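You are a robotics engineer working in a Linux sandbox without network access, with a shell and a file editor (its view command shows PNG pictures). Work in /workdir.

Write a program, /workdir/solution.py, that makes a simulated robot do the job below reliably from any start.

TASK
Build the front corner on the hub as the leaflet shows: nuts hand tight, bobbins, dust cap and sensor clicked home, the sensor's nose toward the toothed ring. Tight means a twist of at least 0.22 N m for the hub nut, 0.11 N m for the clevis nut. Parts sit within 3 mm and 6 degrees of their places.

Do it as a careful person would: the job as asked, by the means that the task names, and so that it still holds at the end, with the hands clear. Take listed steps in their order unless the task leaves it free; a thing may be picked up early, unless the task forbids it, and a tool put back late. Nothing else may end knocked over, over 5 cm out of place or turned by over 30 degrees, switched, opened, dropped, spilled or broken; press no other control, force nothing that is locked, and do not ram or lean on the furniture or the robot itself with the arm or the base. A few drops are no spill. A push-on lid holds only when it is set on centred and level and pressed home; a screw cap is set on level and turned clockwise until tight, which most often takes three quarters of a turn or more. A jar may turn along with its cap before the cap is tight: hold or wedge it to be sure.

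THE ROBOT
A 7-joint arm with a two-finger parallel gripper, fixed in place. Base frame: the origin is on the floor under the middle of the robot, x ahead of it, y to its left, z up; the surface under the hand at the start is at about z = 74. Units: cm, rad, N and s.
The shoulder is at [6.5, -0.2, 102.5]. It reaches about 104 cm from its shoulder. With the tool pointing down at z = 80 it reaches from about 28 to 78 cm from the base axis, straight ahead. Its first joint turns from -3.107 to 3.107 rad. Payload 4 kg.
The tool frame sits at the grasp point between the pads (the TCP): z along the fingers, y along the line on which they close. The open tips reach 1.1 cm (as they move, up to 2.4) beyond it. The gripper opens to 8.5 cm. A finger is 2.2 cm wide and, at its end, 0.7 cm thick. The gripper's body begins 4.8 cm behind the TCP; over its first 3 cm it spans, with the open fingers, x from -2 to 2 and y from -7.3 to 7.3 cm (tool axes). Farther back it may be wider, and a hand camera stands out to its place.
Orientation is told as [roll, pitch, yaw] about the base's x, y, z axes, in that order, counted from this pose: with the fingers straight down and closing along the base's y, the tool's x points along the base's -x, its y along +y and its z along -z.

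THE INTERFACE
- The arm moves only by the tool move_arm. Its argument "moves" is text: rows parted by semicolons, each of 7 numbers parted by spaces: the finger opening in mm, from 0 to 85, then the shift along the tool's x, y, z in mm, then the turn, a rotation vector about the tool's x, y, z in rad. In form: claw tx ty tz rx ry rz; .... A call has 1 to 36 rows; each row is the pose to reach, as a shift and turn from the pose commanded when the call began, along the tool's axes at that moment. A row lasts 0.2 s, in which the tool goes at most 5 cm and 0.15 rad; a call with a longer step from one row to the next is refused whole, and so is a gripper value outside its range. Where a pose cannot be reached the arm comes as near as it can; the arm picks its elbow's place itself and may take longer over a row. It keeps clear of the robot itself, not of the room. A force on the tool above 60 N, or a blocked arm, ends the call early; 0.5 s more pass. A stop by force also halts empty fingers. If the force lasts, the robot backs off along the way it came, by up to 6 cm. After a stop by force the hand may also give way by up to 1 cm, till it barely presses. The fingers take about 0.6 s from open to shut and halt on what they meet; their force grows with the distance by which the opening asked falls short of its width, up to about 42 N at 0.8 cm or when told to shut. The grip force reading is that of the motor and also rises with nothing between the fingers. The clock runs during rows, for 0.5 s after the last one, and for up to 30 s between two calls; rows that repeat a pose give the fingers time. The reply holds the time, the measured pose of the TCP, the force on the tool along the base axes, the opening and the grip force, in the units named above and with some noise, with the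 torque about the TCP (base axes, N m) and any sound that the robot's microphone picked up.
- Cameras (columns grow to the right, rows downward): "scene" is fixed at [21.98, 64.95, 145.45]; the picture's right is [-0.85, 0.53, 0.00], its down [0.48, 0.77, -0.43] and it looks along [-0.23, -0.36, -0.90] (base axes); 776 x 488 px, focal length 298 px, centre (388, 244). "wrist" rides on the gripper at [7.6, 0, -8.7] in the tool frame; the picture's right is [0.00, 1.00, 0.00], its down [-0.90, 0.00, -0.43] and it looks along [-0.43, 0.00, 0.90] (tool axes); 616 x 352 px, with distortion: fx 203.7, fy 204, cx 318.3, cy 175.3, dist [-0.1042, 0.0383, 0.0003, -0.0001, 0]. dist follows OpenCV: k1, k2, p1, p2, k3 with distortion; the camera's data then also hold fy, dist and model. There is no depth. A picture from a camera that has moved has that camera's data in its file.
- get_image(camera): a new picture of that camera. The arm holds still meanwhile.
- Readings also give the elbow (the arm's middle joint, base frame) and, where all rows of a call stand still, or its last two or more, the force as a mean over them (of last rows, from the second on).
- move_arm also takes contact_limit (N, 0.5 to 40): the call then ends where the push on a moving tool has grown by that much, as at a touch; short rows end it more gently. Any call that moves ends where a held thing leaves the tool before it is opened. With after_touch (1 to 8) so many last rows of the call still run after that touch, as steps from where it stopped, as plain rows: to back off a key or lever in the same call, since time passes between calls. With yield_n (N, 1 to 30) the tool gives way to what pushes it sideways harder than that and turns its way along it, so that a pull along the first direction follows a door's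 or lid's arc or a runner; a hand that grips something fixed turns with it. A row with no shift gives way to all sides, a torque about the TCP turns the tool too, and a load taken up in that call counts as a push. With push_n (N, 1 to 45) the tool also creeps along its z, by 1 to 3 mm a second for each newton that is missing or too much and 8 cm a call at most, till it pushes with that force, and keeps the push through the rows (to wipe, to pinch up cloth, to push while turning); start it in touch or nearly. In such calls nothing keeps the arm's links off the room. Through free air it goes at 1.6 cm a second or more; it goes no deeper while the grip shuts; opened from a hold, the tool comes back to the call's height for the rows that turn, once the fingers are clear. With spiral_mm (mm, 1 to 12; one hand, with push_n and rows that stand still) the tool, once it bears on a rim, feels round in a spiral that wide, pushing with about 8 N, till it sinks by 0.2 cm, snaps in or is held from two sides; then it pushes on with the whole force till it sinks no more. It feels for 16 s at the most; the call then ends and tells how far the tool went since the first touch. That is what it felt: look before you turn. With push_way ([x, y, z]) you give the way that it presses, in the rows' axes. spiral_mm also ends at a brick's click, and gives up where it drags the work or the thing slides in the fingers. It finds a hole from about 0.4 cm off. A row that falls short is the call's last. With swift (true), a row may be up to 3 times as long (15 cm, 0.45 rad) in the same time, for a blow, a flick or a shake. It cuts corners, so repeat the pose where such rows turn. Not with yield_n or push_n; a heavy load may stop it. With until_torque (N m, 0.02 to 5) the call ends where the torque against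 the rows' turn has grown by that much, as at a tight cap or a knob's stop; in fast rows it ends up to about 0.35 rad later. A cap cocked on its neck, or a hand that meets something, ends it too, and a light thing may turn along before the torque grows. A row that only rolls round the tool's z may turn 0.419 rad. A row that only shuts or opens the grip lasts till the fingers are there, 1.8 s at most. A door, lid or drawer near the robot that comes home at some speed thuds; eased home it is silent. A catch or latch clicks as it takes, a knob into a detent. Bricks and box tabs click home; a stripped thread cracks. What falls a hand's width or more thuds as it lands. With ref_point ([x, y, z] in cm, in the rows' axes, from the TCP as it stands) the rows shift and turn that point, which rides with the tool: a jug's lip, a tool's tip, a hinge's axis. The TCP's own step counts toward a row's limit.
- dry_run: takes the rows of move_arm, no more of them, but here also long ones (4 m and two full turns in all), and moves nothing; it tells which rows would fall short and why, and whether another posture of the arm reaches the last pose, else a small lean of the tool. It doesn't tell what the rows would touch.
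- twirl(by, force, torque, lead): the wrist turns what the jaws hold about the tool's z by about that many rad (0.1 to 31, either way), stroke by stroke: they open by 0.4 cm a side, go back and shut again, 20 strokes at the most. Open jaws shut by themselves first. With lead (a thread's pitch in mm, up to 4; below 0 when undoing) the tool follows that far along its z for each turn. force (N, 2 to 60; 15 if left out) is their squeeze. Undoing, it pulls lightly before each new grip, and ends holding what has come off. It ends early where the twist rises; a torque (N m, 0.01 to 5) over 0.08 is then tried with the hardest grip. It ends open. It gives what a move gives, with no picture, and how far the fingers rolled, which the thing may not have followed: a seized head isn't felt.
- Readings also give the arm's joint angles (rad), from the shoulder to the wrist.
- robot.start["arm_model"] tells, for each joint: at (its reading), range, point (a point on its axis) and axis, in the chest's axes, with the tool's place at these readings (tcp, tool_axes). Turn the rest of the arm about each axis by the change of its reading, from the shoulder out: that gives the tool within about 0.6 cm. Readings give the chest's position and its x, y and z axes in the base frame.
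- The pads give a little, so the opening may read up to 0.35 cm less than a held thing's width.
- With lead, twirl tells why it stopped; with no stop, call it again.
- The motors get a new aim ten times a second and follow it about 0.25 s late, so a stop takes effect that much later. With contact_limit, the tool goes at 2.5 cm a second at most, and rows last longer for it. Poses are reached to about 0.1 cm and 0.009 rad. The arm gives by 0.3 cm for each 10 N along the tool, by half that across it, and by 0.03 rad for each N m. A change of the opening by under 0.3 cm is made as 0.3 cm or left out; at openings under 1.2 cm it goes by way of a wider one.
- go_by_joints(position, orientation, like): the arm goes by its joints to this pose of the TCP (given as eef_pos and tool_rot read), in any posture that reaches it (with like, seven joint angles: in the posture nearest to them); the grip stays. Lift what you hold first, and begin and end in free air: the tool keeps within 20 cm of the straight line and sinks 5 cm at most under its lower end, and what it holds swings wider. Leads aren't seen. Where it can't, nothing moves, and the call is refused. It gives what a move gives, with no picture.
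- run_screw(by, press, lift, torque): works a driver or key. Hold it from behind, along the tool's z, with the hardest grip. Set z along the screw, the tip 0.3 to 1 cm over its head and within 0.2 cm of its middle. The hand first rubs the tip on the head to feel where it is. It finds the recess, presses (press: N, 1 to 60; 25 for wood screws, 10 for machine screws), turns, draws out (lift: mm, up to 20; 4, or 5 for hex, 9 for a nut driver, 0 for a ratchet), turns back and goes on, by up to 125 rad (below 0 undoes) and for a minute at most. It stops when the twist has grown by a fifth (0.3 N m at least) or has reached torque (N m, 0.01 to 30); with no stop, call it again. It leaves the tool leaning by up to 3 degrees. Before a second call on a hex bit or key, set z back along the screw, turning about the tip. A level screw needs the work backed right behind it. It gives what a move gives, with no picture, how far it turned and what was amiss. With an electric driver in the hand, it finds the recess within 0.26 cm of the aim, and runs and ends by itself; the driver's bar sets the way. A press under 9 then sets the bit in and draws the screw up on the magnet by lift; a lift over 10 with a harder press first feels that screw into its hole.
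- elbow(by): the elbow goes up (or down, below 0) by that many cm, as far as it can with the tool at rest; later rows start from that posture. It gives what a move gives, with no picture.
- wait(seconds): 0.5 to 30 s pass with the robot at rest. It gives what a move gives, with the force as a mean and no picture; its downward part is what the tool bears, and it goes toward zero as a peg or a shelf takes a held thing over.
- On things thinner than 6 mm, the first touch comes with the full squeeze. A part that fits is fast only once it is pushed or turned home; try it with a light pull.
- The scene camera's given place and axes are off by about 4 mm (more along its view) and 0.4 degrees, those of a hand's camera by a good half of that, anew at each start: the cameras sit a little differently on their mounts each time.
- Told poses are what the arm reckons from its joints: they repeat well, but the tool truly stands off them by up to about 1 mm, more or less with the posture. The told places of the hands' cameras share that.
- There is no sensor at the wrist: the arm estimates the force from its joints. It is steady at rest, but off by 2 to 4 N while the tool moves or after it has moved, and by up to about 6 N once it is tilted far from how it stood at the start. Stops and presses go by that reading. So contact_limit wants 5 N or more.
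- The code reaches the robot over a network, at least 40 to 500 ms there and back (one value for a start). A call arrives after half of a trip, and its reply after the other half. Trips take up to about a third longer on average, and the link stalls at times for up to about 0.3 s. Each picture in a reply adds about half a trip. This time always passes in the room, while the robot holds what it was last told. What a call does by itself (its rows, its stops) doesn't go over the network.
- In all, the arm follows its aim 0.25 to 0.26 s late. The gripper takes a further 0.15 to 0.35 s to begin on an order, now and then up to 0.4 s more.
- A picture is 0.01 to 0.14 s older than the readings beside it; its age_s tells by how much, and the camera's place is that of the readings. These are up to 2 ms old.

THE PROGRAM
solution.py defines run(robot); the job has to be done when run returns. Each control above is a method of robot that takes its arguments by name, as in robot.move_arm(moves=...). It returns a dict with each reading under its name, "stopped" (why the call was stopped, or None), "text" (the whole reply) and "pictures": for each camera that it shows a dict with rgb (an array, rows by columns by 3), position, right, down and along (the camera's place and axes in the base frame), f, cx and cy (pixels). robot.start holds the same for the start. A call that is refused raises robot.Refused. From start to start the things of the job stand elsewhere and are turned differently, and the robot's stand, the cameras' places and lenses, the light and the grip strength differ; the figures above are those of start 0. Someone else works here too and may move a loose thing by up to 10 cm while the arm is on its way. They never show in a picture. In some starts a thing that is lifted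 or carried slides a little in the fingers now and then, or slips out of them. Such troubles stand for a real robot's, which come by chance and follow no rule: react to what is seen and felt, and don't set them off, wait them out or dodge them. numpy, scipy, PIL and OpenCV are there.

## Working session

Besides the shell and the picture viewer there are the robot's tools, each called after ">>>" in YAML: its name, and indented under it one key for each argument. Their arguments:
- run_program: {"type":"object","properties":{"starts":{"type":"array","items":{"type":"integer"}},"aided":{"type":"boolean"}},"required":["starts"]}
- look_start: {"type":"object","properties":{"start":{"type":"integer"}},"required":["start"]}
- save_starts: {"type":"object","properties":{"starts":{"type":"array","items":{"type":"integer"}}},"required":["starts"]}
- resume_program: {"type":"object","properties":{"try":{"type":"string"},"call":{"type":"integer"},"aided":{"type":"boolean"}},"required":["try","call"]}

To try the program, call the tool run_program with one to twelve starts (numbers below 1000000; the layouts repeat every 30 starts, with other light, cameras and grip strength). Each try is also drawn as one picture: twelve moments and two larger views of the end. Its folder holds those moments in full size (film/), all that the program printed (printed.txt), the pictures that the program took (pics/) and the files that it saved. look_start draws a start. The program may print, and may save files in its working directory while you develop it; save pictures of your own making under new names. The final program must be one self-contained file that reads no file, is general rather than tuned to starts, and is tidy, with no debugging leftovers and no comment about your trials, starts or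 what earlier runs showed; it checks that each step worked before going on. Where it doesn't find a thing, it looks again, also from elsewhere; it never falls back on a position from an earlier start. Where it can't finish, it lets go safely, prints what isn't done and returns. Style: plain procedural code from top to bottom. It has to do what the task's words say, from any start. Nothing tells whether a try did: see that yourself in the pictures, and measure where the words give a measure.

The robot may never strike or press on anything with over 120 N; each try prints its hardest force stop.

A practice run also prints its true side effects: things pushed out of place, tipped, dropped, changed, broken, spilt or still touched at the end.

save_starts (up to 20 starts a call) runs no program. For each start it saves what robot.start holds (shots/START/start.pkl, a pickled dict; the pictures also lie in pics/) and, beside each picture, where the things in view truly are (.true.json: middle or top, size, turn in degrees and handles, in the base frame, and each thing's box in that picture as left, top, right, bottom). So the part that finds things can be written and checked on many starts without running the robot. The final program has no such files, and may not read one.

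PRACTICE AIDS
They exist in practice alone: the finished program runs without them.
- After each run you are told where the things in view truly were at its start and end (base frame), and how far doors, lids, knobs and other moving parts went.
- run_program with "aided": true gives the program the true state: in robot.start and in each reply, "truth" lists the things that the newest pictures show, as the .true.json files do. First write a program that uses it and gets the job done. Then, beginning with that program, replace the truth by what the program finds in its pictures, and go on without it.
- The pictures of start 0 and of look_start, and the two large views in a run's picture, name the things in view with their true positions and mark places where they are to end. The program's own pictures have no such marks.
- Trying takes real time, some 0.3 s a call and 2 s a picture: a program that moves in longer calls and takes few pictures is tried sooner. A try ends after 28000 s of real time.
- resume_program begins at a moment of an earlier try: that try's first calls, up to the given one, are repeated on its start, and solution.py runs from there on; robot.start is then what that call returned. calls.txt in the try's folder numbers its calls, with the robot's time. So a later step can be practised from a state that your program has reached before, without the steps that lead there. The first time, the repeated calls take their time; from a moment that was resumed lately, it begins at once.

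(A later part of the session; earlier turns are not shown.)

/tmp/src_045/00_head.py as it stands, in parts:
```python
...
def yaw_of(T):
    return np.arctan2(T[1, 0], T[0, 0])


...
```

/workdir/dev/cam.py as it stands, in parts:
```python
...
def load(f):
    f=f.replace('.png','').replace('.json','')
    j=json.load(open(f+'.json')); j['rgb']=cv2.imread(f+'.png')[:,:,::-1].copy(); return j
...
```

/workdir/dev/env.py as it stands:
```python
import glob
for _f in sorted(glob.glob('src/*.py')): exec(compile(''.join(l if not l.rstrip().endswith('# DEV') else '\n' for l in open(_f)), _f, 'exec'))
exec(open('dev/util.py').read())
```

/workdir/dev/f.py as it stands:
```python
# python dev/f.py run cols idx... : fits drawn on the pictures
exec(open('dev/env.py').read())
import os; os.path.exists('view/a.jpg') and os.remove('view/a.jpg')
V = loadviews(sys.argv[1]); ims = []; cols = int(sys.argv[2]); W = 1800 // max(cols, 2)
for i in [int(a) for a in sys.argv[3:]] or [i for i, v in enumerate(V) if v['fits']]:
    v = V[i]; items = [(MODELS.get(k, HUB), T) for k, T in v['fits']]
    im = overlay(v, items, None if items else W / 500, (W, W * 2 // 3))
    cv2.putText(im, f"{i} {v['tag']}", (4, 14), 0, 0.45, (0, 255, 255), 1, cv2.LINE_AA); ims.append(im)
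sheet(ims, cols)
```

>>> run_program:
  starts: [92,94,96,97,102,103,104,105,106,107,108,109]

```text
start 92: the program ran to its end; ended at 1264 s after 418 calls; force stops 0; side effects: none; picture: runs/045_start92/film.png
truly, at the start (base frame, cm): floating brake disc middle [17.7, 75.2, 75.8], turned -47.0 degrees; seal ring middle [10.1, 54.9, 74.4], turned -45.0 degrees; wheel bearing middle [29.2, 37.8, 74.6], turned -164.0 degrees; bearing spacer middle [19.6, 52.1, 74.7], turned 141.0 degrees; front upright middle [62.8, 38.2, 76.9], turned -13.0 degrees; wheel bearing middle [29.0, 65.4, 74.6], turned -126.0 degrees; toothed speed ring middle [40.0, 30.6, 74.5], turned -38.0 degrees; camber shim middle [61.2, 19.0, 75.3], turned 43.0 degrees; ball joint clevis middle [66.7, 12.5, 74.6], turned -33.0 degrees; drive bobbin middle [-3.1, 66.4, 75.4], turned -27.0 degrees; drive bobbin middle [0.6, 64.5, 75.4], turned -27.0 degrees; drive bobbin middle [4.4, 62.6, 75.4], turned -27.0 degrees; drive bobbin middle [-1.2, 70.2, 75.4], turned -27.0 degrees; drive bobbin middle [2.6, 68.2, 75.4], turned -27.0 degrees; drive bobbin middle [6.3, 66.3, 75.4], turned -27.0 degrees; hub nut middle [45.8, 22.4, 74.6], turned -46.0 degrees
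truly, at the end (base frame, cm): floating brake disc middle [37.5, 51.7, 78.4], turned 15.0 degrees; front upright middle [38.4, 50.8, 83.2], turned -45.0 degrees; wheel bearing middle [37.5, 51.6, 83.5], turned -139.0 degrees; toothed speed ring middle [37.5, 51.6, 84.7], turned -32.0 degrees; camber shim middle [31.8, 57.3, 83.8], turned 136.0 degrees; ball joint clevis middle [30.7, 58.5, 84.6], turned -44.0 degrees; drive bobbin middle [33.5, 47.7, 78.7], turned -73.0 degrees; drive bobbin middle [36.0, 57.0, 78.7], turned -72.0 degrees; drive bobbin middle [38.9, 46.2, 78.7], turned -27.0 degrees; drive bobbin middle [32.1, 53.1, 78.7], turned -56.0 degrees; drive bobbin middle [42.9, 50.2, 78.7], turned -118.0 degrees; drive bobbin middle [41.4, 55.6, 78.7], turned -12.0 degrees; hub nut middle [37.5, 51.6, 85.9], turned -63.0 degrees; dust cap middle [37.5, 51.6, 87.2], turned -70.0 degrees; speed sensor middle [40.5, 48.7, 84.3], turned -45.0 degrees; clevis nut middle [33.4, 58.9, 85.7], turned -58.0 degrees
Setback: the clevis nut has slid in the fingers.
All parts are fitted.

start 94: the program ran to its end; ended at 1229 s after 396 calls; force stops 0; side effects: none; picture: runs/045_start94/film.png
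truly, at the start (base frame, cm): floating brake disc middle [32.8, 51.9, 75.8], turned -50.0 degrees; seal ring middle [22.9, 40.9, 74.4], turned -22.0 degrees; wheel bearing middle [29.8, 31.0, 74.6], turned -2.0 degrees; bearing spacer middle [36.7, 21.4, 74.7], turned 86.0 degrees; front upright middle [73.6, 26.3, 76.9], turned 129.0 degrees; wheel bearing middle [53.8, 50.6, 74.6], turned 137.0 degrees; toothed speed ring middle [43.3, 15.5, 74.5], turned -44.0 degrees; camber shim middle [67.2, 9.0, 75.3], turned 31.0 degrees; ball joint clevis middle [55.7, 3.1, 74.6], turned -45.0 degrees; drive bobbin middle [7.5, 54.6, 75.4], turned -72.0 degrees; drive bobbin middle [8.8, 50.6, 75.4], turned -72.0 degrees; drive bobbin middle [10.1, 59.9, 75.4], turned -72.0 degrees; drive bobbin middle [11.4, 55.9, 75.4], turned -72.0 degrees; drive bobbin middle [12.8, 51.9, 75.4], turned -72.0 degrees; hub nut middle [57.9, 15.3, 74.6], turned -57.0 degrees; dust cap middle [54.5, 23.4, 74.7], turned 42.0 degrees
truly, at the end (base frame, cm): floating brake disc middle [44.6, 37.5, 78.4], turned -45.0 degrees; wheel bearing middle [44.6, 37.5, 83.5], turned -47.0 degrees; front upright middle [45.5, 36.7, 83.2], turned -45.0 degrees; toothed speed ring middle [44.6, 37.5, 84.7], turned -46.0 degrees; camber shim middle [39.0, 43.3, 83.8], turned 135.0 degrees; ball joint clevis middle [37.9, 44.5, 84.6], turned -46.0 degrees; drive bobbin middle [46.0, 32.1, 78.7], turned -72.0 degrees; drive bobbin middle [48.5, 41.4, 78.7], turned -102.0 degrees; drive bobbin middle [43.1, 42.9, 78.7], turned -57.0 degrees; drive bobbin middle [40.6, 33.5, 78.7], turned -102.0 degrees; drive bobbin middle [39.1, 38.9, 78.7], turned -102.0 degrees; drive bobbin middle [50.0, 36.0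, 78.7], turned -117.0 degrees; hub nut middle [44.5, 37.5, 85.9], turned -45.0 degrees; dust cap middle [44.5, 37.5, 87.2], turned 30.0 degrees; speed sensor middle [47.5, 34.6, 84.3], turned -45.0 degrees; clevis nut middle [40.6, 44.8, 85.7], turned -116.0 degrees
All parts are fitted.

start 96: the program ran to its end; ended at 1344 s after 483 calls; force stops 0; side effects: none; picture: runs/045_start96/film.png
truly, at the start (base frame, cm): floating brake disc middle [31.6, 64.6, 75.8], turned -48.0 degrees; seal ring middle [34.0, 35.7, 74.4], turned -41.0 degrees; wheel bearing middle [45.3, 25.6, 74.6], turned 134.0 degrees; bearing spacer middle [30.2, 29.6, 74.7], turned -90.0 degrees; front upright middle [76.2, 27.1, 76.9], turned 154.0 degrees; wheel bearing middle [46.2, 57.9, 74.6], turned -105.0 degrees; toothed speed ring middle [50.9, 18.0, 74.5], turned -30.0 degrees; camber shim middle [78.8, 7.7, 75.3], turned 24.0 degrees; ball joint clevis middle [65.9, 3.5, 74.6], turned -44.0 degrees; drive bobbin middle [15.9, 51.3, 75.4], turned -48.0 degrees; drive bobbin middle [18.7, 48.2, 75.4], turned -48.0 degrees; drive bobbin middle [21.5, 45.1, 75.4], turned -48.0 degrees; drive bobbin middle [19.0, 54.2, 75.4], turned -48.0 degrees; drive bobbin middle [21.8, 51.1, 75.4], turned -48.0 degrees; drive bobbin middle [24.6, 48.0, 75.4], turned -48.0 degrees; hub nut middle [56.2, 8.9, 74.6], turned -19.0 degrees
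truly, at the end (base frame, cm): floating brake disc middle [51.6, 37.5, 78.4], turned -105.0 degrees; wheel bearing middle [51.6, 37.5, 83.5], turned -81.0 degrees; front upright middle [52.5, 36.6, 83.2], turned -45.0 degrees; toothed speed ring middle [51.6, 37.5, 84.7], turned -34.0 degrees; ball joint clevis middle [44.8, 44.3, 84.6], turned -45.0 degrees; drive bobbin middle [53.1, 32.1, 78.7], turned -47.0 degrees; drive bobbin middle [57.0, 36.0, 78.7], turned -34.0 degrees; drive bobbin middle [55.6, 41.4, 78.7], turned -33.0 degrees; drive bobbin middle [46.2, 38.9, 78.7], turned -123.0 degrees; drive bobbin middle [47.7, 33.5, 78.7], turned -123.0 degrees; drive bobbin middle [50.2, 42.9, 78.7], turned -2.0 degrees; hub nut middle [51.6, 37.5, 85.9], turned 15.0 degrees; dust cap middle [51.6, 37.5, 87.2], turned 29.0 degrees; speed sensor middle [54.6, 34.6, 84.3], turned -46.0 degrees; clevis nut middle [47.5, 44.7, 85.7], turned -56.0 degrees; clevis nut middle [44.4, 41.6, 85.7], turned -55.0 degrees
Setback: the brake disc is not in the fingers as it was.
Setback: the seal ring does not sit on its seat.
Setback: the seal ring slipped out of the fingers.
All parts are fitted.

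start 97: the program ran to its end; ended at 1152 s after 390 calls; force stops 0; side effects: none; picture: runs/045_start97/film.png
truly, at the start (base frame, cm): floating brake disc middle [15.0, 73.2, 75.8], turned -66.0 degrees; seal ring middle [16.0, 49.4, 74.4], turned -13.0 degrees; wheel bearing middle [39.4, 62.2, 74.6], turned -26.0 degrees; bearing spacer middle [52.2, 48.7, 74.7], turned -157.0 degrees; front upright middle [66.8, 34.1, 76.9], turned -87.0 degrees; wheel bearing middle [23.5, 37.4, 74.6], turned -149.0 degrees; toothed speed ring middle [31.7, 28.5, 74.5], turned -70.0 degrees; camber shim middle [48.5, 21.1, 75.3], turned 80.0 degrees; ball joint clevis middle [67.3, 1.1, 74.6], turned 49.0 degrees; drive bobbin middle [-4.1, 62.0, 75.4], turned -36.0 degrees; drive bobbin middle [-0.7, 59.5, 75.4], turned -36.0 degrees; drive bobbin middle [2.7, 57.0, 75.4], turned -36.0 degrees; drive bobbin middle [-1.6, 65.4, 75.4], turned -36.0 degrees; drive bobbin middle [1.8, 62.9, 75.4], turned -36.0 degrees; drive bobbin middle [5.2, 60.4, 75.4], turned -36.0 degrees; hub nut middle [40.8, 17.1, 74.6], turned -31.0 degrees
truly, at the end (base frame, cm): floating brake disc middle [33.9, 48.1, 78.4], turned 15.0 degrees; wheel bearing middle [34.0, 48.1, 83.5], turned -66.0 degrees; front upright middle [34.9, 47.3, 83.2], turned -45.0 degrees; toothed speed ring middle [33.9, 48.1, 84.7], turned -62.0 degrees; camber shim middle [28.4, 53.9, 83.8], turned 134.0 degrees; ball joint clevis middle [27.3, 55.0, 84.6], turned -46.0 degrees; drive bobbin middle [32.5, 53.5, 78.7], turned -66.0 degrees; drive bobbin middle [35.4, 42.7, 78.7], turned -35.0 degrees; drive bobbin middle [28.5, 49.5, 78.7], turned -82.0 degrees; drive bobbin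 middle [37.9, 52.1, 78.7], turned -36.0 degrees; drive bobbin middle [39.3, 46.6, 78.7], turned -111.0 degrees; drive bobbin middle [30.0, 44.1, 78.7], turned -21.0 degrees; hub nut middle [33.9, 48.1, 85.9], turned -45.0 degrees; dust cap middle [33.9, 48.1, 87.2], turned -62.0 degrees; speed sensor middle [36.9, 45.2, 84.3], turned -45.0 degrees; clevis nut middle [29.9, 55.4, 85.7], turned -56.0 degrees
All parts are fitted.

start 102: the program ran to its end; ended at 1228 s after 428 calls; force stops 0; side effects: none; picture: runs/045_start102/film.png
truly, at the start (base frame, cm): floating brake disc middle [23.2, 65.0, 75.8], turned -78.0 degrees; seal ring middle [15.3, 42.4, 74.4], turned -56.0 degrees; wheel bearing middle [38.9, 58.7, 74.6], turned 10.0 degrees; bearing spacer middle [28.9, 21.9, 74.7], turned 71.0 degrees; front upright middle [62.4, 35.4, 76.9], turned -38.0 degrees; wheel bearing middle [23.6, 33.8, 74.6], turned -141.0 degrees; toothed speed ring middle [38.8, 17.9, 74.5], turned -45.0 degrees; camber shim middle [70.6, 18.2, 75.3], turned 20.0 degrees; ball joint clevis middle [52.7, 7.2, 74.6], turned 178.0 degrees; drive bobbin middle [1.2, 57.3, 75.4], turned -47.0 degrees; drive bobbin middle [4.1, 54.3, 75.4], turned -47.0 degrees; drive bobbin middle [6.9, 51.2, 75.4], turned -47.0 degrees; drive bobbin middle [4.2, 60.2, 75.4], turned -47.0 degrees; drive bobbin middle [7.1, 57.1, 75.4], turned -47.0 degrees; drive bobbin middle [10.0, 54.1, 75.4], turned -47.0 degrees; hub nut middle [47.1, 14.2, 74.6], turned -47.0 degrees
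truly, at the end (base frame, cm): floating brake disc middle [41.0, 41.0, 78.4], turned 15.0 degrees; wheel bearing middle [41.0, 41.1, 83.5], turned 10.0 degrees; front upright middle [41.9, 40.2, 83.2], turned -45.0 degrees; toothed speed ring middle [41.0, 41.0, 84.7], turned -47.0 degrees; camber shim middle [35.3, 46.8, 83.8], turned 136.0 degrees; ball joint clevis middle [34.2, 47.9, 84.6], turned -45.0 degrees; drive bobbin middle [37.0, 37.1, 78.7], turned -76.0 degrees; drive bobbin middle [42.5, 35.6, 78.7], turned -47.0 degrees; drive bobbin middle [39.6, 46.4, 78.7], turned -61.0 degrees; drive bobbin middle [35.6, 42.5, 78.7], turned -62.0 degrees; drive bobbin middle [46.4, 39.6, 78.7], turned -130.0 degrees; drive bobbin middle [45.0, 45.0, 78.7], turned -47.0 degrees; hub nut middle [41.0, 41.0, 85.9], turned -45.0 degrees; dust cap middle [41.0, 41.0, 87.2], turned 28.0 degrees; speed sensor middle [43.9, 38.1, 84.3], turned -46.0 degrees; clevis nut middle [33.8, 45.2, 85.7], turned -58.0 degrees
Setback: the bearing slipped out of the fingers.
All parts are fitted.

start 103: the program ran to its end; ended at 1246 s after 409 calls; force stops 0; side effects: none; picture: runs/045_start103/film.png
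truly, at the start (base frame, cm): floating brake disc middle [22.1, 69.1, 75.8], turned -45.0 degrees; seal ring middle [24.9, 52.2, 74.4], turned -49.0 degrees; wheel bearing middle [18.6, 42.9, 74.6], turned -41.0 degrees; bearing spacer middle [45.7, 55.8, 74.7], turned -105.0 degrees; front upright middle [56.0, 34.5, 76.9], turned -51.0 degrees; wheel bearing middle [25.7, 33.2, 74.6], turned -112.0 degrees; toothed speed ring middle [36.3, 26.2, 74.5], turned -20.0 degrees; camber shim middle [61.0, 13.1, 75.3], turned 74.0 degrees; ball joint clevis middle [71.5, 24.1, 74.6], turned -159.0 degrees; drive bobbin middle [-0.6, 60.8, 75.4], turned -45.0 degrees; drive bobbin middle [2.3, 57.8, 75.4], turned -45.0 degrees; drive bobbin middle [5.3, 54.9, 75.4], turned -45.0 degrees; drive bobbin middle [2.3, 63.8, 75.4], turned -45.0 degrees; drive bobbin middle [5.3, 60.8, 75.4], turned -45.0 degrees; drive bobbin middle [8.3, 57.9, 75.4], turned -45.0 degrees; hub nut middle [49.3, 14.4, 74.6], turned 169.0 degrees
truly, at the end (base frame, cm): floating brake disc middle [37.5, 44.6, 78.4], turned 15.0 degrees; wheel bearing middle [37.5, 44.6, 83.5], turned -70.0 degrees; front upright middle [38.4, 43.7, 83.2], turned -45.0 degrees; toothed speed ring middle [37.5, 44.6, 84.7], turned -18.0 degrees; camber shim middle [31.9, 50.3, 83.8], turned 135.0 degrees; ball joint clevis middle [30.8, 51.5, 84.6], turned -45.0 degrees; drive bobbin middle [33.5, 40.6, 78.7], turned -30.0 degrees; drive bobbin middle [42.9, 43.1, 78.7], turned -104.0 degrees; drive bobbin middle [38.9, 39.1, 78.7], turned -45.0 degrees; drive bobbin middle [41.4, 48.5, 78.7], turned -30.0 degrees; drive bobbin middle [32.1, 46.0, 78.7], turned -120.0 degrees; drive bobbin middle [36.0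, 50.0, 78.7], turned -44.0 degrees; hub nut middle [37.5, 44.6, 85.9], turned -165.0 degrees; dust cap middle [37.5, 44.6, 87.2], turned 5.0 degrees; speed sensor middle [40.5, 41.7, 84.3], turned -45.0 degrees; clevis nut middle [33.5, 51.9, 85.7], turned 4.0 degrees
All parts are fitted.

start 104: the program ran to its end; ended at 1243 s after 418 calls; force stops 0; side effects: none; picture: runs/045_start104/film.png
truly, at the start (base frame, cm): floating brake disc middle [22.8, 58.3, 75.8], turned -37.0 degrees; seal ring middle [18.9, 40.7, 74.4], turned -43.0 degrees; wheel bearing middle [21.0, 30.6, 74.6], turned 127.0 degrees; bearing spacer middle [57.2, 24.0, 74.7], turned 55.0 degrees; front upright middle [79.3, 10.9, 76.9], turned -44.0 degrees; wheel bearing middle [34.3, 46.3, 74.6], turned 124.0 degrees; toothed speed ring middle [42.6, 13.7, 74.5], turned -84.0 degrees; camber shim middle [64.8, 12.8, 75.3], turned 30.0 degrees; ball joint clevis middle [77.4, -4.4, 74.6], turned -119.0 degrees; hub nut middle [50.3, 4.2, 74.6], turned -59.0 degrees; dust cap middle [50.8, 15.7, 74.7], turned 133.0 degrees; speed sensor middle [56.6, 10.5, 76.3], turned -65.0 degrees; clevis nut middle [69.1, 1.9, 74.5], turned -84.0 degrees; clevis nut middle [58.9, -4.3, 74.5], turned -6.0 degrees; sensor rest middle [56.7, 10.2, 74.8], turned -65.0 degrees
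truly, at the end (base frame, cm): floating brake disc middle [41.0, 34.0, 78.4], turned -105.0 degrees; front upright middle [41.9, 33.1, 83.2], turned -45.0 degrees; wheel bearing middle [41.0, 34.0, 83.5], turned 50.0 degrees; toothed speed ring middle [41.0, 34.0, 84.7], turned -77.0 degrees; camber shim middle [35.2, 39.6, 83.8], turned 135.0 degrees; ball joint clevis middle [34.1, 40.8, 84.6], turned -45.0 degrees; drive bobbin middle [37.0, 30.0, 78.7], turned -126.0 degrees; drive bobbin middle [39.6, 39.4, 78.7], turned -67.0 degrees; drive bobbin middle [42.5, 28.5, 78.7], turned -52.0 degrees; drive bobbin middle [45.0, 37.9, 78.7], turned -37.0 degrees; drive bobbin middle [46.4, 32.5, 78.7], turned -66.0 degrees; drive bobbin middle [35.6, 35.4, 78.7], turned -67.0 degrees; hub nut middle [41.0, 33.9, 85.9], turned -81.0 degrees; dust cap middle [41.0, 33.9, 87.2], turned 132.0 degrees; speed sensor middle [43.9, 31.0, 84.3], turned -46.0 degrees; clevis nut middle [33.7, 38.0, 85.7], turned -55.0 degrees
All parts are fitted.

start 105: the program ran to its end; ended at 1426 s after 498 calls; force stops 0; side effects: none; picture: runs/045_start105/film.png
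truly, at the start (base frame, cm): floating brake disc middle [16.1, 73.8, 75.8], turned -54.0 degrees; seal ring middle [10.2, 52.6, 74.4], turned -21.0 degrees; wheel bearing middle [48.1, 55.1, 74.6], turned -172.0 degrees; bearing spacer middle [26.2, 34.0, 74.7], turned -62.0 degrees; front upright middle [66.1, 23.4, 76.9], turned 142.0 degrees; wheel bearing middle [17.1, 42.4, 74.6], turned 65.0 degrees; toothed speed ring middle [32.7, 26.8, 74.5], turned -36.0 degrees; camber shim middle [52.6, 18.8, 75.3], turned 15.0 degrees; ball joint clevis middle [65.9, 2.4, 74.6], turned 113.0 degrees; hub nut middle [41.4, 23.2, 74.6], turned 38.0 degrees; dust cap middle [41.7, 32.9, 74.7], turned -45.0 degrees; speed sensor middle [49.8, 34.3, 76.3], turned -23.0 degrees; clevis nut middle [60.0, 8.9, 74.5], turned -20.0 degrees; clevis nut middle [41.5, 14.6, 74.5], turned -60.0 degrees; shim rest middle [52.6, 18.9, 74.6], turned -75.0 degrees; sensor rest middle [50.1, 34.1, 74.8], turned -23.0 degrees
truly, at the end (base frame, cm): floating brake disc middle [34.0, 48.1, 78.4], turned 15.0 degrees; front upright middle [34.8, 47.2, 83.2], turned -45.0 degrees; wheel bearing middle [33.9, 48.1, 83.5], turned 40.0 degrees; toothed speed ring middle [33.9, 48.1, 84.7], turned -32.0 degrees; camber shim middle [28.2, 53.7, 83.8], turned 135.0 degrees; ball joint clevis middle [27.1, 54.8, 84.6], turned -45.0 degrees; drive bobbin middle [30.0, 44.1, 78.7], turned -63.0 degrees; drive bobbin middle [32.5, 53.5, 78.7], turned -63.0 degrees; drive bobbin middle [35.4, 42.7, 78.7], turned -48.0 degrees; drive bobbin middle [28.5, 49.5, 78.7], turned -88.0 degrees; drive bobbin middle [39.3, 46.6, 78.7], turned -135.0 degrees; drive bobbin middle [37.9, 52.1, 78.7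], turned -33.0 degrees; hub nut middle [33.9, 48.1, 85.9], turned 16.0 degrees; dust cap middle [33.9, 48.1, 87.2], turned 61.0 degrees; speed sensor middle [36.9, 45.1, 84.3], turned -40.0 degrees; clevis nut middle [26.7, 52.1, 85.7], turned -57.0 degrees
Setback: the fingers did not close well on the bearing.
Setback: the bearing slipped out of the fingers.
Setback: the clevis nut does not sit on its seat.
All parts are fitted.

start 106: the program ran to its end; ended at 1283 s after 462 calls; force stops 0; side effects: none; picture: runs/045_start106/film.png
truly, at the start (base frame, cm): floating brake disc middle [11.7, 68.1, 75.8], turned -47.0 degrees; seal ring middle [11.6, 45.2, 74.4], turned -11.0 degrees; wheel bearing middle [19.0, 54.3, 74.6], turned -112.0 degrees; bearing spacer middle [24.0, 60.9, 74.7], turned -27.0 degrees; front upright middle [56.7, 27.5, 76.9], turned 114.0 degrees; wheel bearing middle [20.4, 29.8, 74.6], turned -27.0 degrees; toothed speed ring middle [25.3, 23.5, 74.5], turned -45.0 degrees; camber shim middle [53.8, 13.2, 75.3], turned 39.0 degrees; ball joint clevis middle [60.8, 0.1, 74.6], turned -97.0 degrees; drive bobbin middle [-4.3, 53.1, 75.4], turned -49.0 degrees; drive bobbin middle [-1.6, 50.0, 75.4], turned -49.0 degrees; drive bobbin middle [1.2, 46.8, 75.4], turned -49.0 degrees; drive bobbin middle [-1.2, 55.9, 75.4], turned -49.0 degrees; drive bobbin middle [1.6, 52.7, 75.4], turned -49.0 degrees; drive bobbin middle [4.3, 49.6, 75.4], turned -49.0 degrees; hub nut middle [38.7, 16.4, 74.6], turned -44.0 degrees
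truly, at the end (base frame, cm): floating brake disc middle [30.4, 44.6, 78.4], turned 15.0 degrees; wheel bearing middle [30.4, 44.5, 83.5], turned -176.0 degrees; front upright middle [31.3, 43.6, 83.2], turned -45.0 degrees; toothed speed ring middle [30.4, 44.5, 84.7], turned -47.0 degrees; ball joint clevis middle [23.6, 51.3, 84.6], turned -44.0 degrees; drive bobbin middle [31.8, 39.1, 78.7], turned -49.0 degrees; drive bobbin middle [28.9, 50.0, 78.7], turned -71.0 degrees; drive bobbin middle [26.4, 40.6, 78.7], turned -64.0 degrees; drive bobbin middle [25.0, 46.0, 78.7], turned -110.0 degrees; drive bobbin middle [34.4, 48.5, 78.7], turned -33.0 degrees; drive bobbin middle [35.8, 43.1, 78.7], turned -109.0 degrees; hub nut middle [30.4, 44.6, 85.9], turned -45.0 degrees; dust cap middle [30.4, 44.6, 87.2], turned -143.0 degrees; speed sensor middle [33.4, 41.6, 84.3], turned -44.0 degrees; clevis nut middle [23.1, 48.6, 85.7], turned -61.0 degrees; clevis nut middle [26.2, 51.7, 85.7], turned -116.0 degrees
Setback: the clevis nut does not sit on its seat.
Setback: the clevis nut slipped out of the fingers.
All parts are fitted.

start 107: the program ran to its end; ended at 1335 s after 484 calls; force stops 0; side effects: none; picture: runs/045_start107/film.png
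truly, at the start (base frame, cm): floating brake disc middle [25.4, 53.7, 75.8], turned -31.0 degrees; seal ring middle [15.4, 33.9, 74.4], turned -36.0 degrees; wheel bearing middle [22.7, 28.8, 74.6], turned -169.0 degrees; bearing spacer middle [58.4, 37.4, 74.7], turned -91.0 degrees; front upright middle [74.3, 24.9, 76.9], turned -23.0 degrees; wheel bearing middle [47.8, 44.9, 74.6], turned 44.0 degrees; toothed speed ring middle [38.5, 15.2, 74.5], turned -54.0 degrees; camber shim middle [59.0, 24.3, 75.3], turned 49.0 degrees; ball joint clevis middle [47.8, 4.1, 74.6], turned 54.0 degrees; drive bobbin middle [0.1, 49.4, 75.4], turned -38.0 degrees; drive bobbin middle [3.4, 46.8, 75.4], turned -38.0 degrees; drive bobbin middle [6.7, 44.3, 75.4], turned -38.0 degrees; drive bobbin middle [2.7, 52.7, 75.4], turned -38.0 degrees; drive bobbin middle [6.0, 50.2, 75.4], turned -38.0 degrees; drive bobbin middle [9.3, 47.6, 75.4], turned -38.0 degrees; hub nut middle [44.2, 11.0, 74.6], turned -45.0 degrees
truly, at the end (base frame, cm): floating brake disc middle [37.5, 37.5, 78.4], turned -45.0 degrees; front upright middle [38.3, 36.6, 83.2], turned -45.0 degrees; wheel bearing middle [37.5, 37.5, 83.5], turned 57.0 degrees; toothed speed ring middle [37.5, 37.5, 84.7], turned -17.0 degrees; ball joint clevis middle [30.6, 44.2, 84.6], turned -44.0 degrees; drive bobbin middle [33.5, 33.5, 78.7], turned -68.0 degrees; drive bobbin middle [38.9, 32.1, 78.7], turned -38.0 degrees; drive bobbin middle [36.0, 42.9, 78.7], turned -68.0 degrees; drive bobbin middle [32.1, 38.9, 78.7], turned -68.0 degrees; drive bobbin middle [42.9, 36.0, 78.7], turned -68.0 degrees; drive bobbin middle [41.4, 41.4, 78.7], turned -34.0 degrees; hub nut middle [37.5, 37.5, 85.9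], turned 15.0 degrees; dust cap middle [37.5, 37.5, 87.2], turned 113.0 degrees; speed sensor middle [40.4, 34.5, 84.3], turned -46.0 degrees; clevis nut middle [30.2, 41.5, 85.7], turned -58.0 degrees; clevis nut middle [33.3, 44.6, 85.7], turned 66.0 degrees
Setback: the upright slipped out of the fingers.
Setback: the dust cap slipped out of the fingers.
All parts are fitted.

start 108: the program ran to its end; ended at 1193 s after 409 calls; force stops 0; side effects: none; picture: runs/045_start108/film.png
truly, at the start (base frame, cm): floating brake disc middle [21.3, 61.7, 75.8], turned -42.0 degrees; seal ring middle [18.4, 43.0, 74.4], turned 145.0 degrees; wheel bearing middle [23.6, 50.4, 74.6], turned -36.0 degrees; bearing spacer middle [43.8, 3.9, 74.7], turned -130.0 degrees; front upright middle [71.4, 16.4, 76.9], turned -30.0 degrees; wheel bearing middle [30.4, 22.8, 74.6], turned 1.0 degrees; toothed speed ring middle [39.1, 17.1, 74.5], turned -74.0 degrees; camber shim middle [61.5, 9.1, 75.3], turned 37.0 degrees; ball joint clevis middle [67.9, 2.3, 74.6], turned 33.0 degrees; drive bobbin middle [-0.8, 57.5, 75.4], turned -58.0 degrees; drive bobbin middle [1.4, 53.9, 75.4], turned -58.0 degrees; drive bobbin middle [3.6, 50.3, 75.4], turned -58.0 degrees; drive bobbin middle [2.8, 59.7, 75.4], turned -58.0 degrees; drive bobbin middle [5.0, 56.1, 75.4], turned -58.0 degrees; drive bobbin middle [7.2, 52.5, 75.4], turned -58.0 degrees; hub nut middle [47.5, 9.5, 74.6], turned -50.0 degrees
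truly, at the end (base frame, cm): floating brake disc middle [37.5, 37.5, 78.4], turned -45.0 degrees; wheel bearing middle [37.5, 37.5, 83.5], turned -4.0 degrees; front upright middle [38.5, 36.6, 83.2], turned -45.0 degrees; toothed speed ring middle [37.5, 37.5, 84.7], turned -77.0 degrees; camber shim middle [31.9, 43.2, 83.8], turned 134.0 degrees; ball joint clevis middle [30.8, 44.4, 84.6], turned -45.0 degrees; drive bobbin middle [38.9, 32.1, 78.7], turned -58.0 degrees; drive bobbin middle [33.5, 33.5, 78.7], turned -73.0 degrees; drive bobbin middle [42.9, 36.0, 78.7], turned -118.0 degrees; drive bobbin middle [36.0, 42.9, 78.7], turned -58.0 degrees; drive bobbin middle [41.4, 41.4, 78.7], turned -88.0 degrees; drive bobbin middle [32.1, 38.9, 78.7], turned -133.0 degrees; hub nut middle [37.5, 37.5, 85.9], turned -45.0 degrees; dust cap middle [37.5, 37.5, 87.2], turned -15.0 degrees; speed sensor middle [40.5, 34.6, 84.3], turned -45.0 degrees; clevis nut middle [33.5, 44.8, 85.7], turned 3.0 degrees
All parts are fitted.

start 109: the program ran to its end; ended at 1326 s after 397 calls; force stops 0; side effects: none; picture: runs/045_start109/film.png
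truly, at the start (base frame, cm): floating brake disc middle [17.9, 71.8, 75.8], turned -41.0 degrees; seal ring middle [17.1, 48.5, 74.4], turned -73.0 degrees; wheel bearing middle [28.0, 60.5, 74.6], turned 11.0 degrees; bearing spacer middle [22.3, 39.1, 74.7], turned 26.0 degrees; front upright middle [60.8, 26.9, 76.9], turned -49.0 degrees; wheel bearing middle [27.4, 31.5, 74.6], turned -173.0 degrees; toothed speed ring middle [34.7, 26.3, 74.5], turned -41.0 degrees; camber shim middle [60.5, 12.6, 75.3], turned 50.0 degrees; ball joint clevis middle [71.1, 32.9, 74.6], turned 175.0 degrees; hub nut middle [42.2, 17.0, 74.6], turned -55.0 degrees; dust cap middle [44.0, 25.7, 74.7], turned -20.0 degrees; speed sensor middle [51.3, 20.1, 76.3], turned -45.0 degrees; clevis nut middle [47.7, 9.2, 74.5], turned 177.0 degrees; clevis nut middle [63.0, 6.9, 74.5], turned -46.0 degrees; sensor rest middle [51.5, 19.9, 74.8], turned -45.0 degrees; shim rest middle [60.5, 12.6, 74.6], turned -40.0 degrees
truly, at the end (base frame, cm): floating brake disc middle [37.5, 44.6, 78.4], turned 15.0 degrees; wheel bearing middle [37.5, 44.6, 83.5], turned -37.0 degrees; front upright middle [38.4, 43.7, 83.2], turned -45.0 degrees; toothed speed ring middle [37.5, 44.6, 84.7], turned -33.0 degrees; ball joint clevis middle [30.6, 51.3, 84.6], turned -45.0 degrees; drive bobbin middle [42.9, 43.1, 78.7], turned -120.0 degrees; drive bobbin middle [38.9, 39.1, 78.7], turned -45.0 degrees; drive bobbin middle [33.5, 40.6, 78.7], turned -75.0 degrees; drive bobbin middle [36.0, 50.0, 78.7], turned -45.0 degrees; drive bobbin middle [32.1, 46.0, 78.7], turned -120.0 degrees; drive bobbin middle [41.4, 48.5, 78.7], turned -45.0 degrees; hub nut middle [37.5, 44.6, 85.9],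 turned -45.0 degrees; dust cap middle [37.5, 44.6, 87.2], turned -6.0 degrees; speed sensor middle [40.4, 41.6, 84.3], turned -45.0 degrees; clevis nut middle [33.3, 51.8, 85.7], turned -176.0 degrees; clevis nut middle [30.2, 48.7, 85.7], turned 2.0 degrees
All parts are fitted.
```

```bash
cd /workdir; ./R 045 | grep "^####\|!!\|<stop\| lay \|^15 \|^10 " | cut -c1-520
```

```text
##### runs/045_start102
8 bearing: #188 !! the bearing slipped out of the fingers #202 examine bearing 1.13 at [ -72 -174 6.] [-0 0 1.] over -0.7 h L-2.0 =1.0(0.5 0.1 -1.7) 
10 upright: h L-0.5 =0.99(-0.1 0.3 -0.9) 
15 sensor: H0.96[-1.3 0.3 -41 0] (0.9 -0.1) H0.92[-1.3 0.4 -32 0] (0.87 -0.2) L-0.3 =0.86(0.6 0.3 0.2) yaw-0.011 T1.2 snap T-0.2 =0.78(0.5 0.4 -0.9) yaw-0.015 
##### runs/045_start103
10 upright: h L10.2 L5.5 L5.5 L5.5 H0.94[-5.4 0.0 -246 -60] (0.18 0.7) h L0.1 =0.99(0.4 0.4 -0.3) 
15 sensor: h L-0.6 =1.0c0.58(-0.5 -0.0 0.5) yaw0.002 T1.6 snap T0.1 =0.98c0.67(-0.7 0.1 -0.2) yaw-0.02 
##### runs/045_start104
10 upright: h h L-0.3 =1.0(-0.2 0.6 -0.4) 
15 sensor: h L-0.9 =0.97(-0.5 0.6 0.7) lean0.026 yaw-0.055 T1.3 snap T-0.0 =0.96(-0.6 0.2 -0.0) yaw-0.032 
##### runs/045_start105
8 bearing: #185 !! the fingers did not close well on the bearing #199 examine bearing 1.15 at [-16 139 6.] [-0 -0 1.] over -0.9 h L-1.8 =0.99(0.3 -0.0 -0.5) 
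10 upright: h L11.2 L4.9 L4.8 L4.8 H0.91[-1.6 0.0 -67 -57] (0.49 -0.8) h L10.2 L1.9 =0.98(1.9 -0.5 1.4) lean0.061 
11 bearing: #262 !! the bearing slipped out of the fingers #276 examine bearing 1.13 at [ -82 -161 6.] [-0 -0 1.] over -0.9 h L4.0 L3.9 h L4.0 L2.7 L2.9 L2.7 h L3.6 L2.3 L2.5 L2.2 h h L3.3 L-0.1 =1.0(0.3 -0.3 -0.2) 
15 sensor: h L0.0 =0.91(-0.2 -0.1 1.3) yaw0.027 T2.0 snap T0.6 =0.92(-0.2 0.1 0.1) yaw0.058 
18 clevis nut: h L0.4 L4.53 L2.87 L1.2 L0.22 =0.99(-0.8 0.8 3.2) =0.7(0.5 1.6 -1.3) lean0.226 #456 !! the clevis nut does not sit on its seat =0.86(-1.4 -1.4 -0.8) L-0.84 =1.0(-0.6 0.8 0.5) 
##### runs/045_start106
10 upright: h L11.7 L-0.4 =0.97(-0.1 -1.1 -0.4) 
15 sensor: h L0.1 =0.96(0.1 0.5 0.5) yaw0.013 T1.0 snap T-0.3 =0.9(-0.0 0.3 -0.3) yaw0.019 
19 clevis nut: h L0.9 L4.53 L2.87 L1.2 L0.19 =0.96(1.1 0.2 1.2) =0.76(0.4 0.4 -0.1) lean0.04 #416 !! the clevis nut does not sit on its seat =0.44c0.52(-0.1 -0.4 -1.9) lean0.072 #437 examine clevis nut 0.51 at [-80 -21 117.] [0 0 1.] over 111.2 #444 !! the clevis nut slipped out of the fingers =0.79(-0.3 -0.1 -1.2) lean0.041 L-1.21 =1.0(-0.1 1.2 0.9)
##### runs/045_start107
10 upright: #215 !! the upright slipped out of the fingers #229 examine upright 1.01 at [333 146 29.] [0 0 1.] over -0.6 h L0.0 =0.99(-0.4 0.8 -0.9) 
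14 dust cap: #306 !! the dust cap slipped out of the fingers #320 examine dust cap 0.8 at [211 -41 7.] [-0 -0 -1.] over 0.6 #320 retrieve 19.2 tilt -0.45 wrist -0.74 width 32 #327 lay tilt 1.12 wrist 1.4 [ 392 -134 16.] 0.0 #342 examine dust cap 0.66 at [ 391 -127 16.] [-0.53 0.85 -0 ] over 0.4 #342 retrieve -1.1 tilt -0.45 wrist 1.31 width 32 H1.0[-1.5 -0.5 -17 16] (1.0 -1.6) #349 lay tilt 1.14 wrist 1.44 [ 391 -131 4.] 1.0 h L3.4 L1.1 T1.1 snap T-0.4 =0.96(0.0 -0.2 -0.8) 
15 sensor: H0.85[0.1 -2.6 -60 0] (0.76 -0.4) h L2.6 =1.0(-0.7 -0.0 0.7) yaw-0.009 T0.8 snap T-0.4 =1.0(-1.1 0.4 0.0) yaw-0.022 
##### runs/045_start108
10 upright: h L5.5 L5.2 L5.2 L5.1 H0.85[1.6 0.1 78 14] (0.63 1.2) h L-0.3 =0.99(-0.1 -0.3 -0.8) 
15 sensor: h L-0.8 =0.94c0.33(-0.6 0.4 0.8) yaw-0.338 =0.9(-0.2 0.1 1.5) yaw-0.007 T1.4 snap T0.1 =0.98(-0.2 -0.7 -1.2) yaw0.021 
##### runs/045_start109
10 upright: h L0.1 =0.96(0.0 0.5 -0.4) 
15 sensor: h L-0.4 =1.0(-0.3 0.3 1.0) yaw0.017 T1.5 snap T0.2 =0.98(-0.3 0.0 0.2) yaw-0.007 
##### runs/045_start92
10 upright: h L1.3 =0.99(0.1 1.0 -0.9) 
15 sensor: h L-0.5 =1.0(-0.8 0.4 0.6) lean0.028 yaw-0.0 T0.8 snap T-0.4 =1.0(-0.8 0.1 -0.6) yaw0.002 
18 clevis nut: H1.0[-1.7 0.1 -24 39] (1.0 -1.3) #359 !! the clevis nut has slid in the fingers h #362 lay tilt 0.02 wrist -0.05 [ 400 -171 0.] 1.0 h H1.0[-1.4 0.9 -32 22] (1.0 -0.3) L0.6 L4.53 L2.87 L1.2 L0.18 =1.0(0.8 -0.3 2.5) 
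##### runs/045_start94
10 upright: h L-0.5 =0.99(0.6 0.8 -0.5) 
15 sensor: h L-0.0 =0.96(0.4 0.5 0.4) yaw0.019 T1.5 snap T0.3 =0.93(0.5 0.4 -0.8) yaw0.017 
##### runs/045_start96
0 brake disc: H0.38[0.5 1.7 -7 9] #31 !! the brake disc is not in the fingers as it was H0.33[0.3 1.4 -91 5] #35 lay tilt -0.0 wrist -0.37 [-334 50 15.] 1.0 #51 examine brake disc 1.14 at [-333 51 18.] [0 0 1.] over 15.6 h h h =0.92(-0.0 -0.4 -1.5) yaw-0.002 
7 seal ring: H0.93[-1.0 1.5 -2 -6] (0.96 -0.4) L-4.3 L-0.7 =0.9(-0.5 -0.7 9.3) =0.64(-0.5 0.2 11.1) lean0.099 #204 !! the seal ring does not sit on its seat =0.8(0.1 0.4 11.8) lean0.165 #220 !! the seal ring slipped out of the fingers =0.84(-0.2 -0.1 -0.4) lean0.03 L0.1 =0.95(1.0 -0.2 -1.7) 
10 upright: H0.93[-1.3 -0.1 -26 8] (0.93 -1.3) L16.2 L5.5 L5.4 L5.3 H0.94[-5.6 -1.1 -226 65] (0.17 1.1) h L-0.1 =0.99(-0.0 0.7 -0.1) 
15 sensor: h h h L-0.7 =0.98(-1.0 -0.2 0.2) lean0.03 yaw-0.028 T0.8 snap T-0.4 =0.94c0.65(-1.1 -0.1 -0.6) lean0.026 yaw-0.023 
##### runs/045_start97
10 upright: h L-0.3 =0.97(-0.1 0.5 -0.4) 
15 sensor: h L0.2 =0.96(0.2 0.1 0.5) yaw0.002 T1.5 snap T0.3 =0.86(0.3 -0.1 -0.8) yaw-0.004 
```

```bash
cd /workdir && ./G 045_start96 28 36 130; ./P 045_start96 28 62; awk '/== 15 sensor/{p=1} /== 16/{p=0} p' runs/045_start105/log.txt | grep "picture\|close sen" | cut -c1-150; python3 dev/f.py 045_start96 3 12 14 21
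```

```text
 #28 t=81 lower<take p=-260.8,45.8,35.0 w=-0.37 F=0.8,0.1,-0.0 M=0.16,0.17,0.15 o=42.6 g=0 q=0.5,0.9,-0.5,1.2,-0.1 
 miss [ 0.21 -0.03 0.33 0.91 2.31 -2.33]
 #29 t=83 set_claw<close_on p=-260.8,45.8,35.6 w=-0.37 F=0.8,0.8,-1.7 M=-0.13,-0.08,-0.13 o=34.6 g=38 q=0.5,0.9,-0.5,1.2,-0.1 
 #30 t=91 drive<travel p=36.9,-62.2,125.9 w=-0.87 F=1.8,-0.1,-5.5 M=-0.22,0.02,0.10 o=34.6 g=39 q=0.8,1.5,-0.6,1.1,-0.4 
 #31 t=94 drive<travel p=36.8,-62.2,89.1 w=-0.87 F=-1.3,-1.8,-6.9 M=0.04,-0.43,0.13 o=34.6 g=39 q=0.7,1.5,-0.6,1.0,-0.4 
 held brake disc 0.38 [ 0.46 -0.32 1.66 4.9 -6.73 9.06] [ 0.12 -73.07 21.52]
SETBACK the brake disc is not in the fingers as it was
 #34 t=104 drive<travel p=-261.2,46.0,79.0 w=-0.37 F=0.7,1.0,-6.4 M=0.11,-0.31,0.01 o=34.6 g=38 q=0.5,0.8,-0.5,1.3,-0.1 
 #35 t=105 drive<travel p=-260.2,46.2,79.4 w=-0.36 F=-0.4,0.9,-8.4 M=-0.08,-0.42,-0.11 o=34.6 g=39 q=0.5,0.8,-0.5,1.3,-0.1 
 held brake disc 0.33 [ 0.32 -0.12 1.4 -24.97 -91.15 4.86] [ -0.02 -72.87 21.26]
NOTE lay tilt -0.0 wrist -0.37 [-334. 50. 15.] 1.0
#32=12:line_up< #33=13:do_step #36=14:lay_down #42=15:look_aro #44=16:look_aro #46=17:look_aro #48=18:look_aro #50=19:look_aro #52=20:look_aro #60=21:line_up< #62=22:line_up< 
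  #376 picture 79 look_closely<take
    close sensor [(0.94, array([-0.65,  0.48, -0.17,  0.  ,  0.  , -0.19])), (0.07, array([-79.3 ,  -0.4 ,   0.04,   0.  ,  -0.  ,  -1.47]))]
  #382 picture 80 line_up<put_on
  #388 picture 81 inspect<fit_part
  #395 picture 82 inspect<fit_part
```

View /workdir/view/a.jpg

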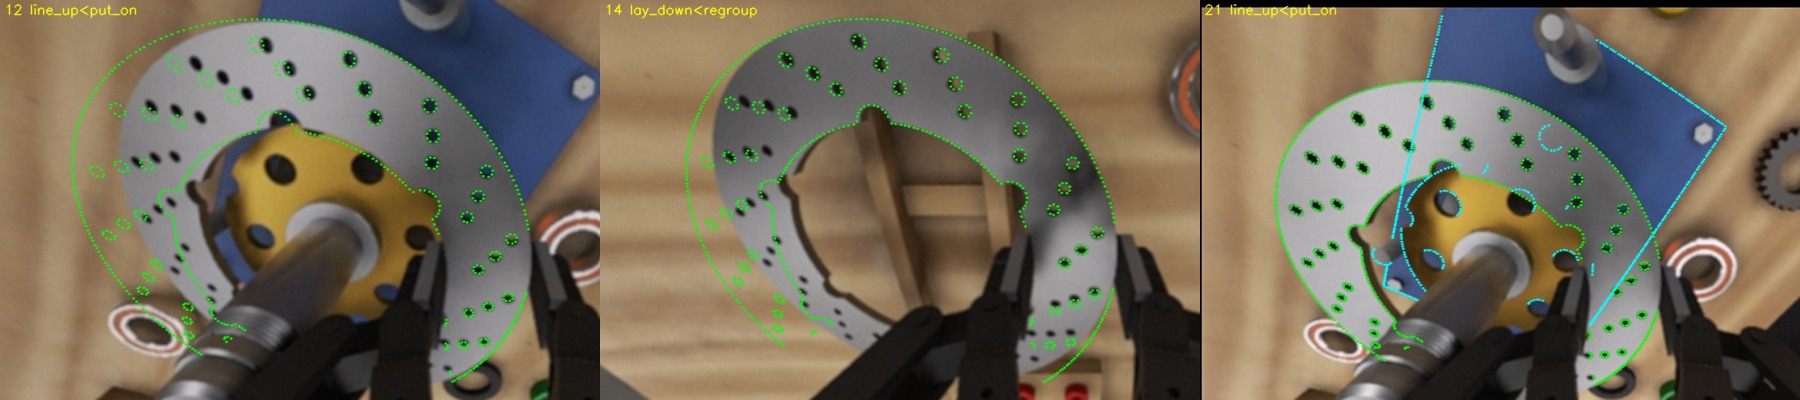

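```bash
cd /workdir && python3 dev/f.py 045_start105 4 79 80 81 82; cat > /tmp/s.py <<'E'
exec(open('dev/env.py').read())
for r,true0,true1 in (('104',-65,-46),('105',-23,-40),('109',-45,-45)):
    V=pickle.load(open(f'runs/045_start{r}/views.pkl','rb'))
    print(r,true0,true1,[(i,v['tag'][:7],round(np.degrees(yaw_of(T)),1),round(np.degrees(yaw_of(v['tool'])),1)) for i,v in enumerate(V) for k,T in v['fits'] if k=='sensor'])
E
python3 /tmp/s.py
```

```text
104 -65 -46 [(60, 'look_cl', np.float64(-63.4), np.float64(-63.2)), (61, 'line_up', np.float64(-44.6), np.float64(-44.6)), (62, 'inspect', np.float64(-48.1), np.float64(-45.2)), (63, 'inspect', np.float64(-46.8), np.float64(-45.1))]
105 -23 -40 [(79, 'look_cl', np.float64(-24.7), np.float64(-14.1)), (80, 'line_up', np.float64(-44.8), np.float64(-44.7)), (81, 'inspect', np.float64(-43.8), np.float64(-45.3)), (82, 'inspect', np.float64(-42.0), np.float64(-45.3))]
109 -45 -45 [(59, 'look_cl', np.float64(-45.4), np.float64(-43.4)), (60, 'line_up', np.float64(-44.9), np.float64(-44.9)), (61, 'inspect', np.float64(-44.0), np.float64(-45.0)), (62, 'inspect', np.float64(-45.3), np.float64(-44.9))]
```

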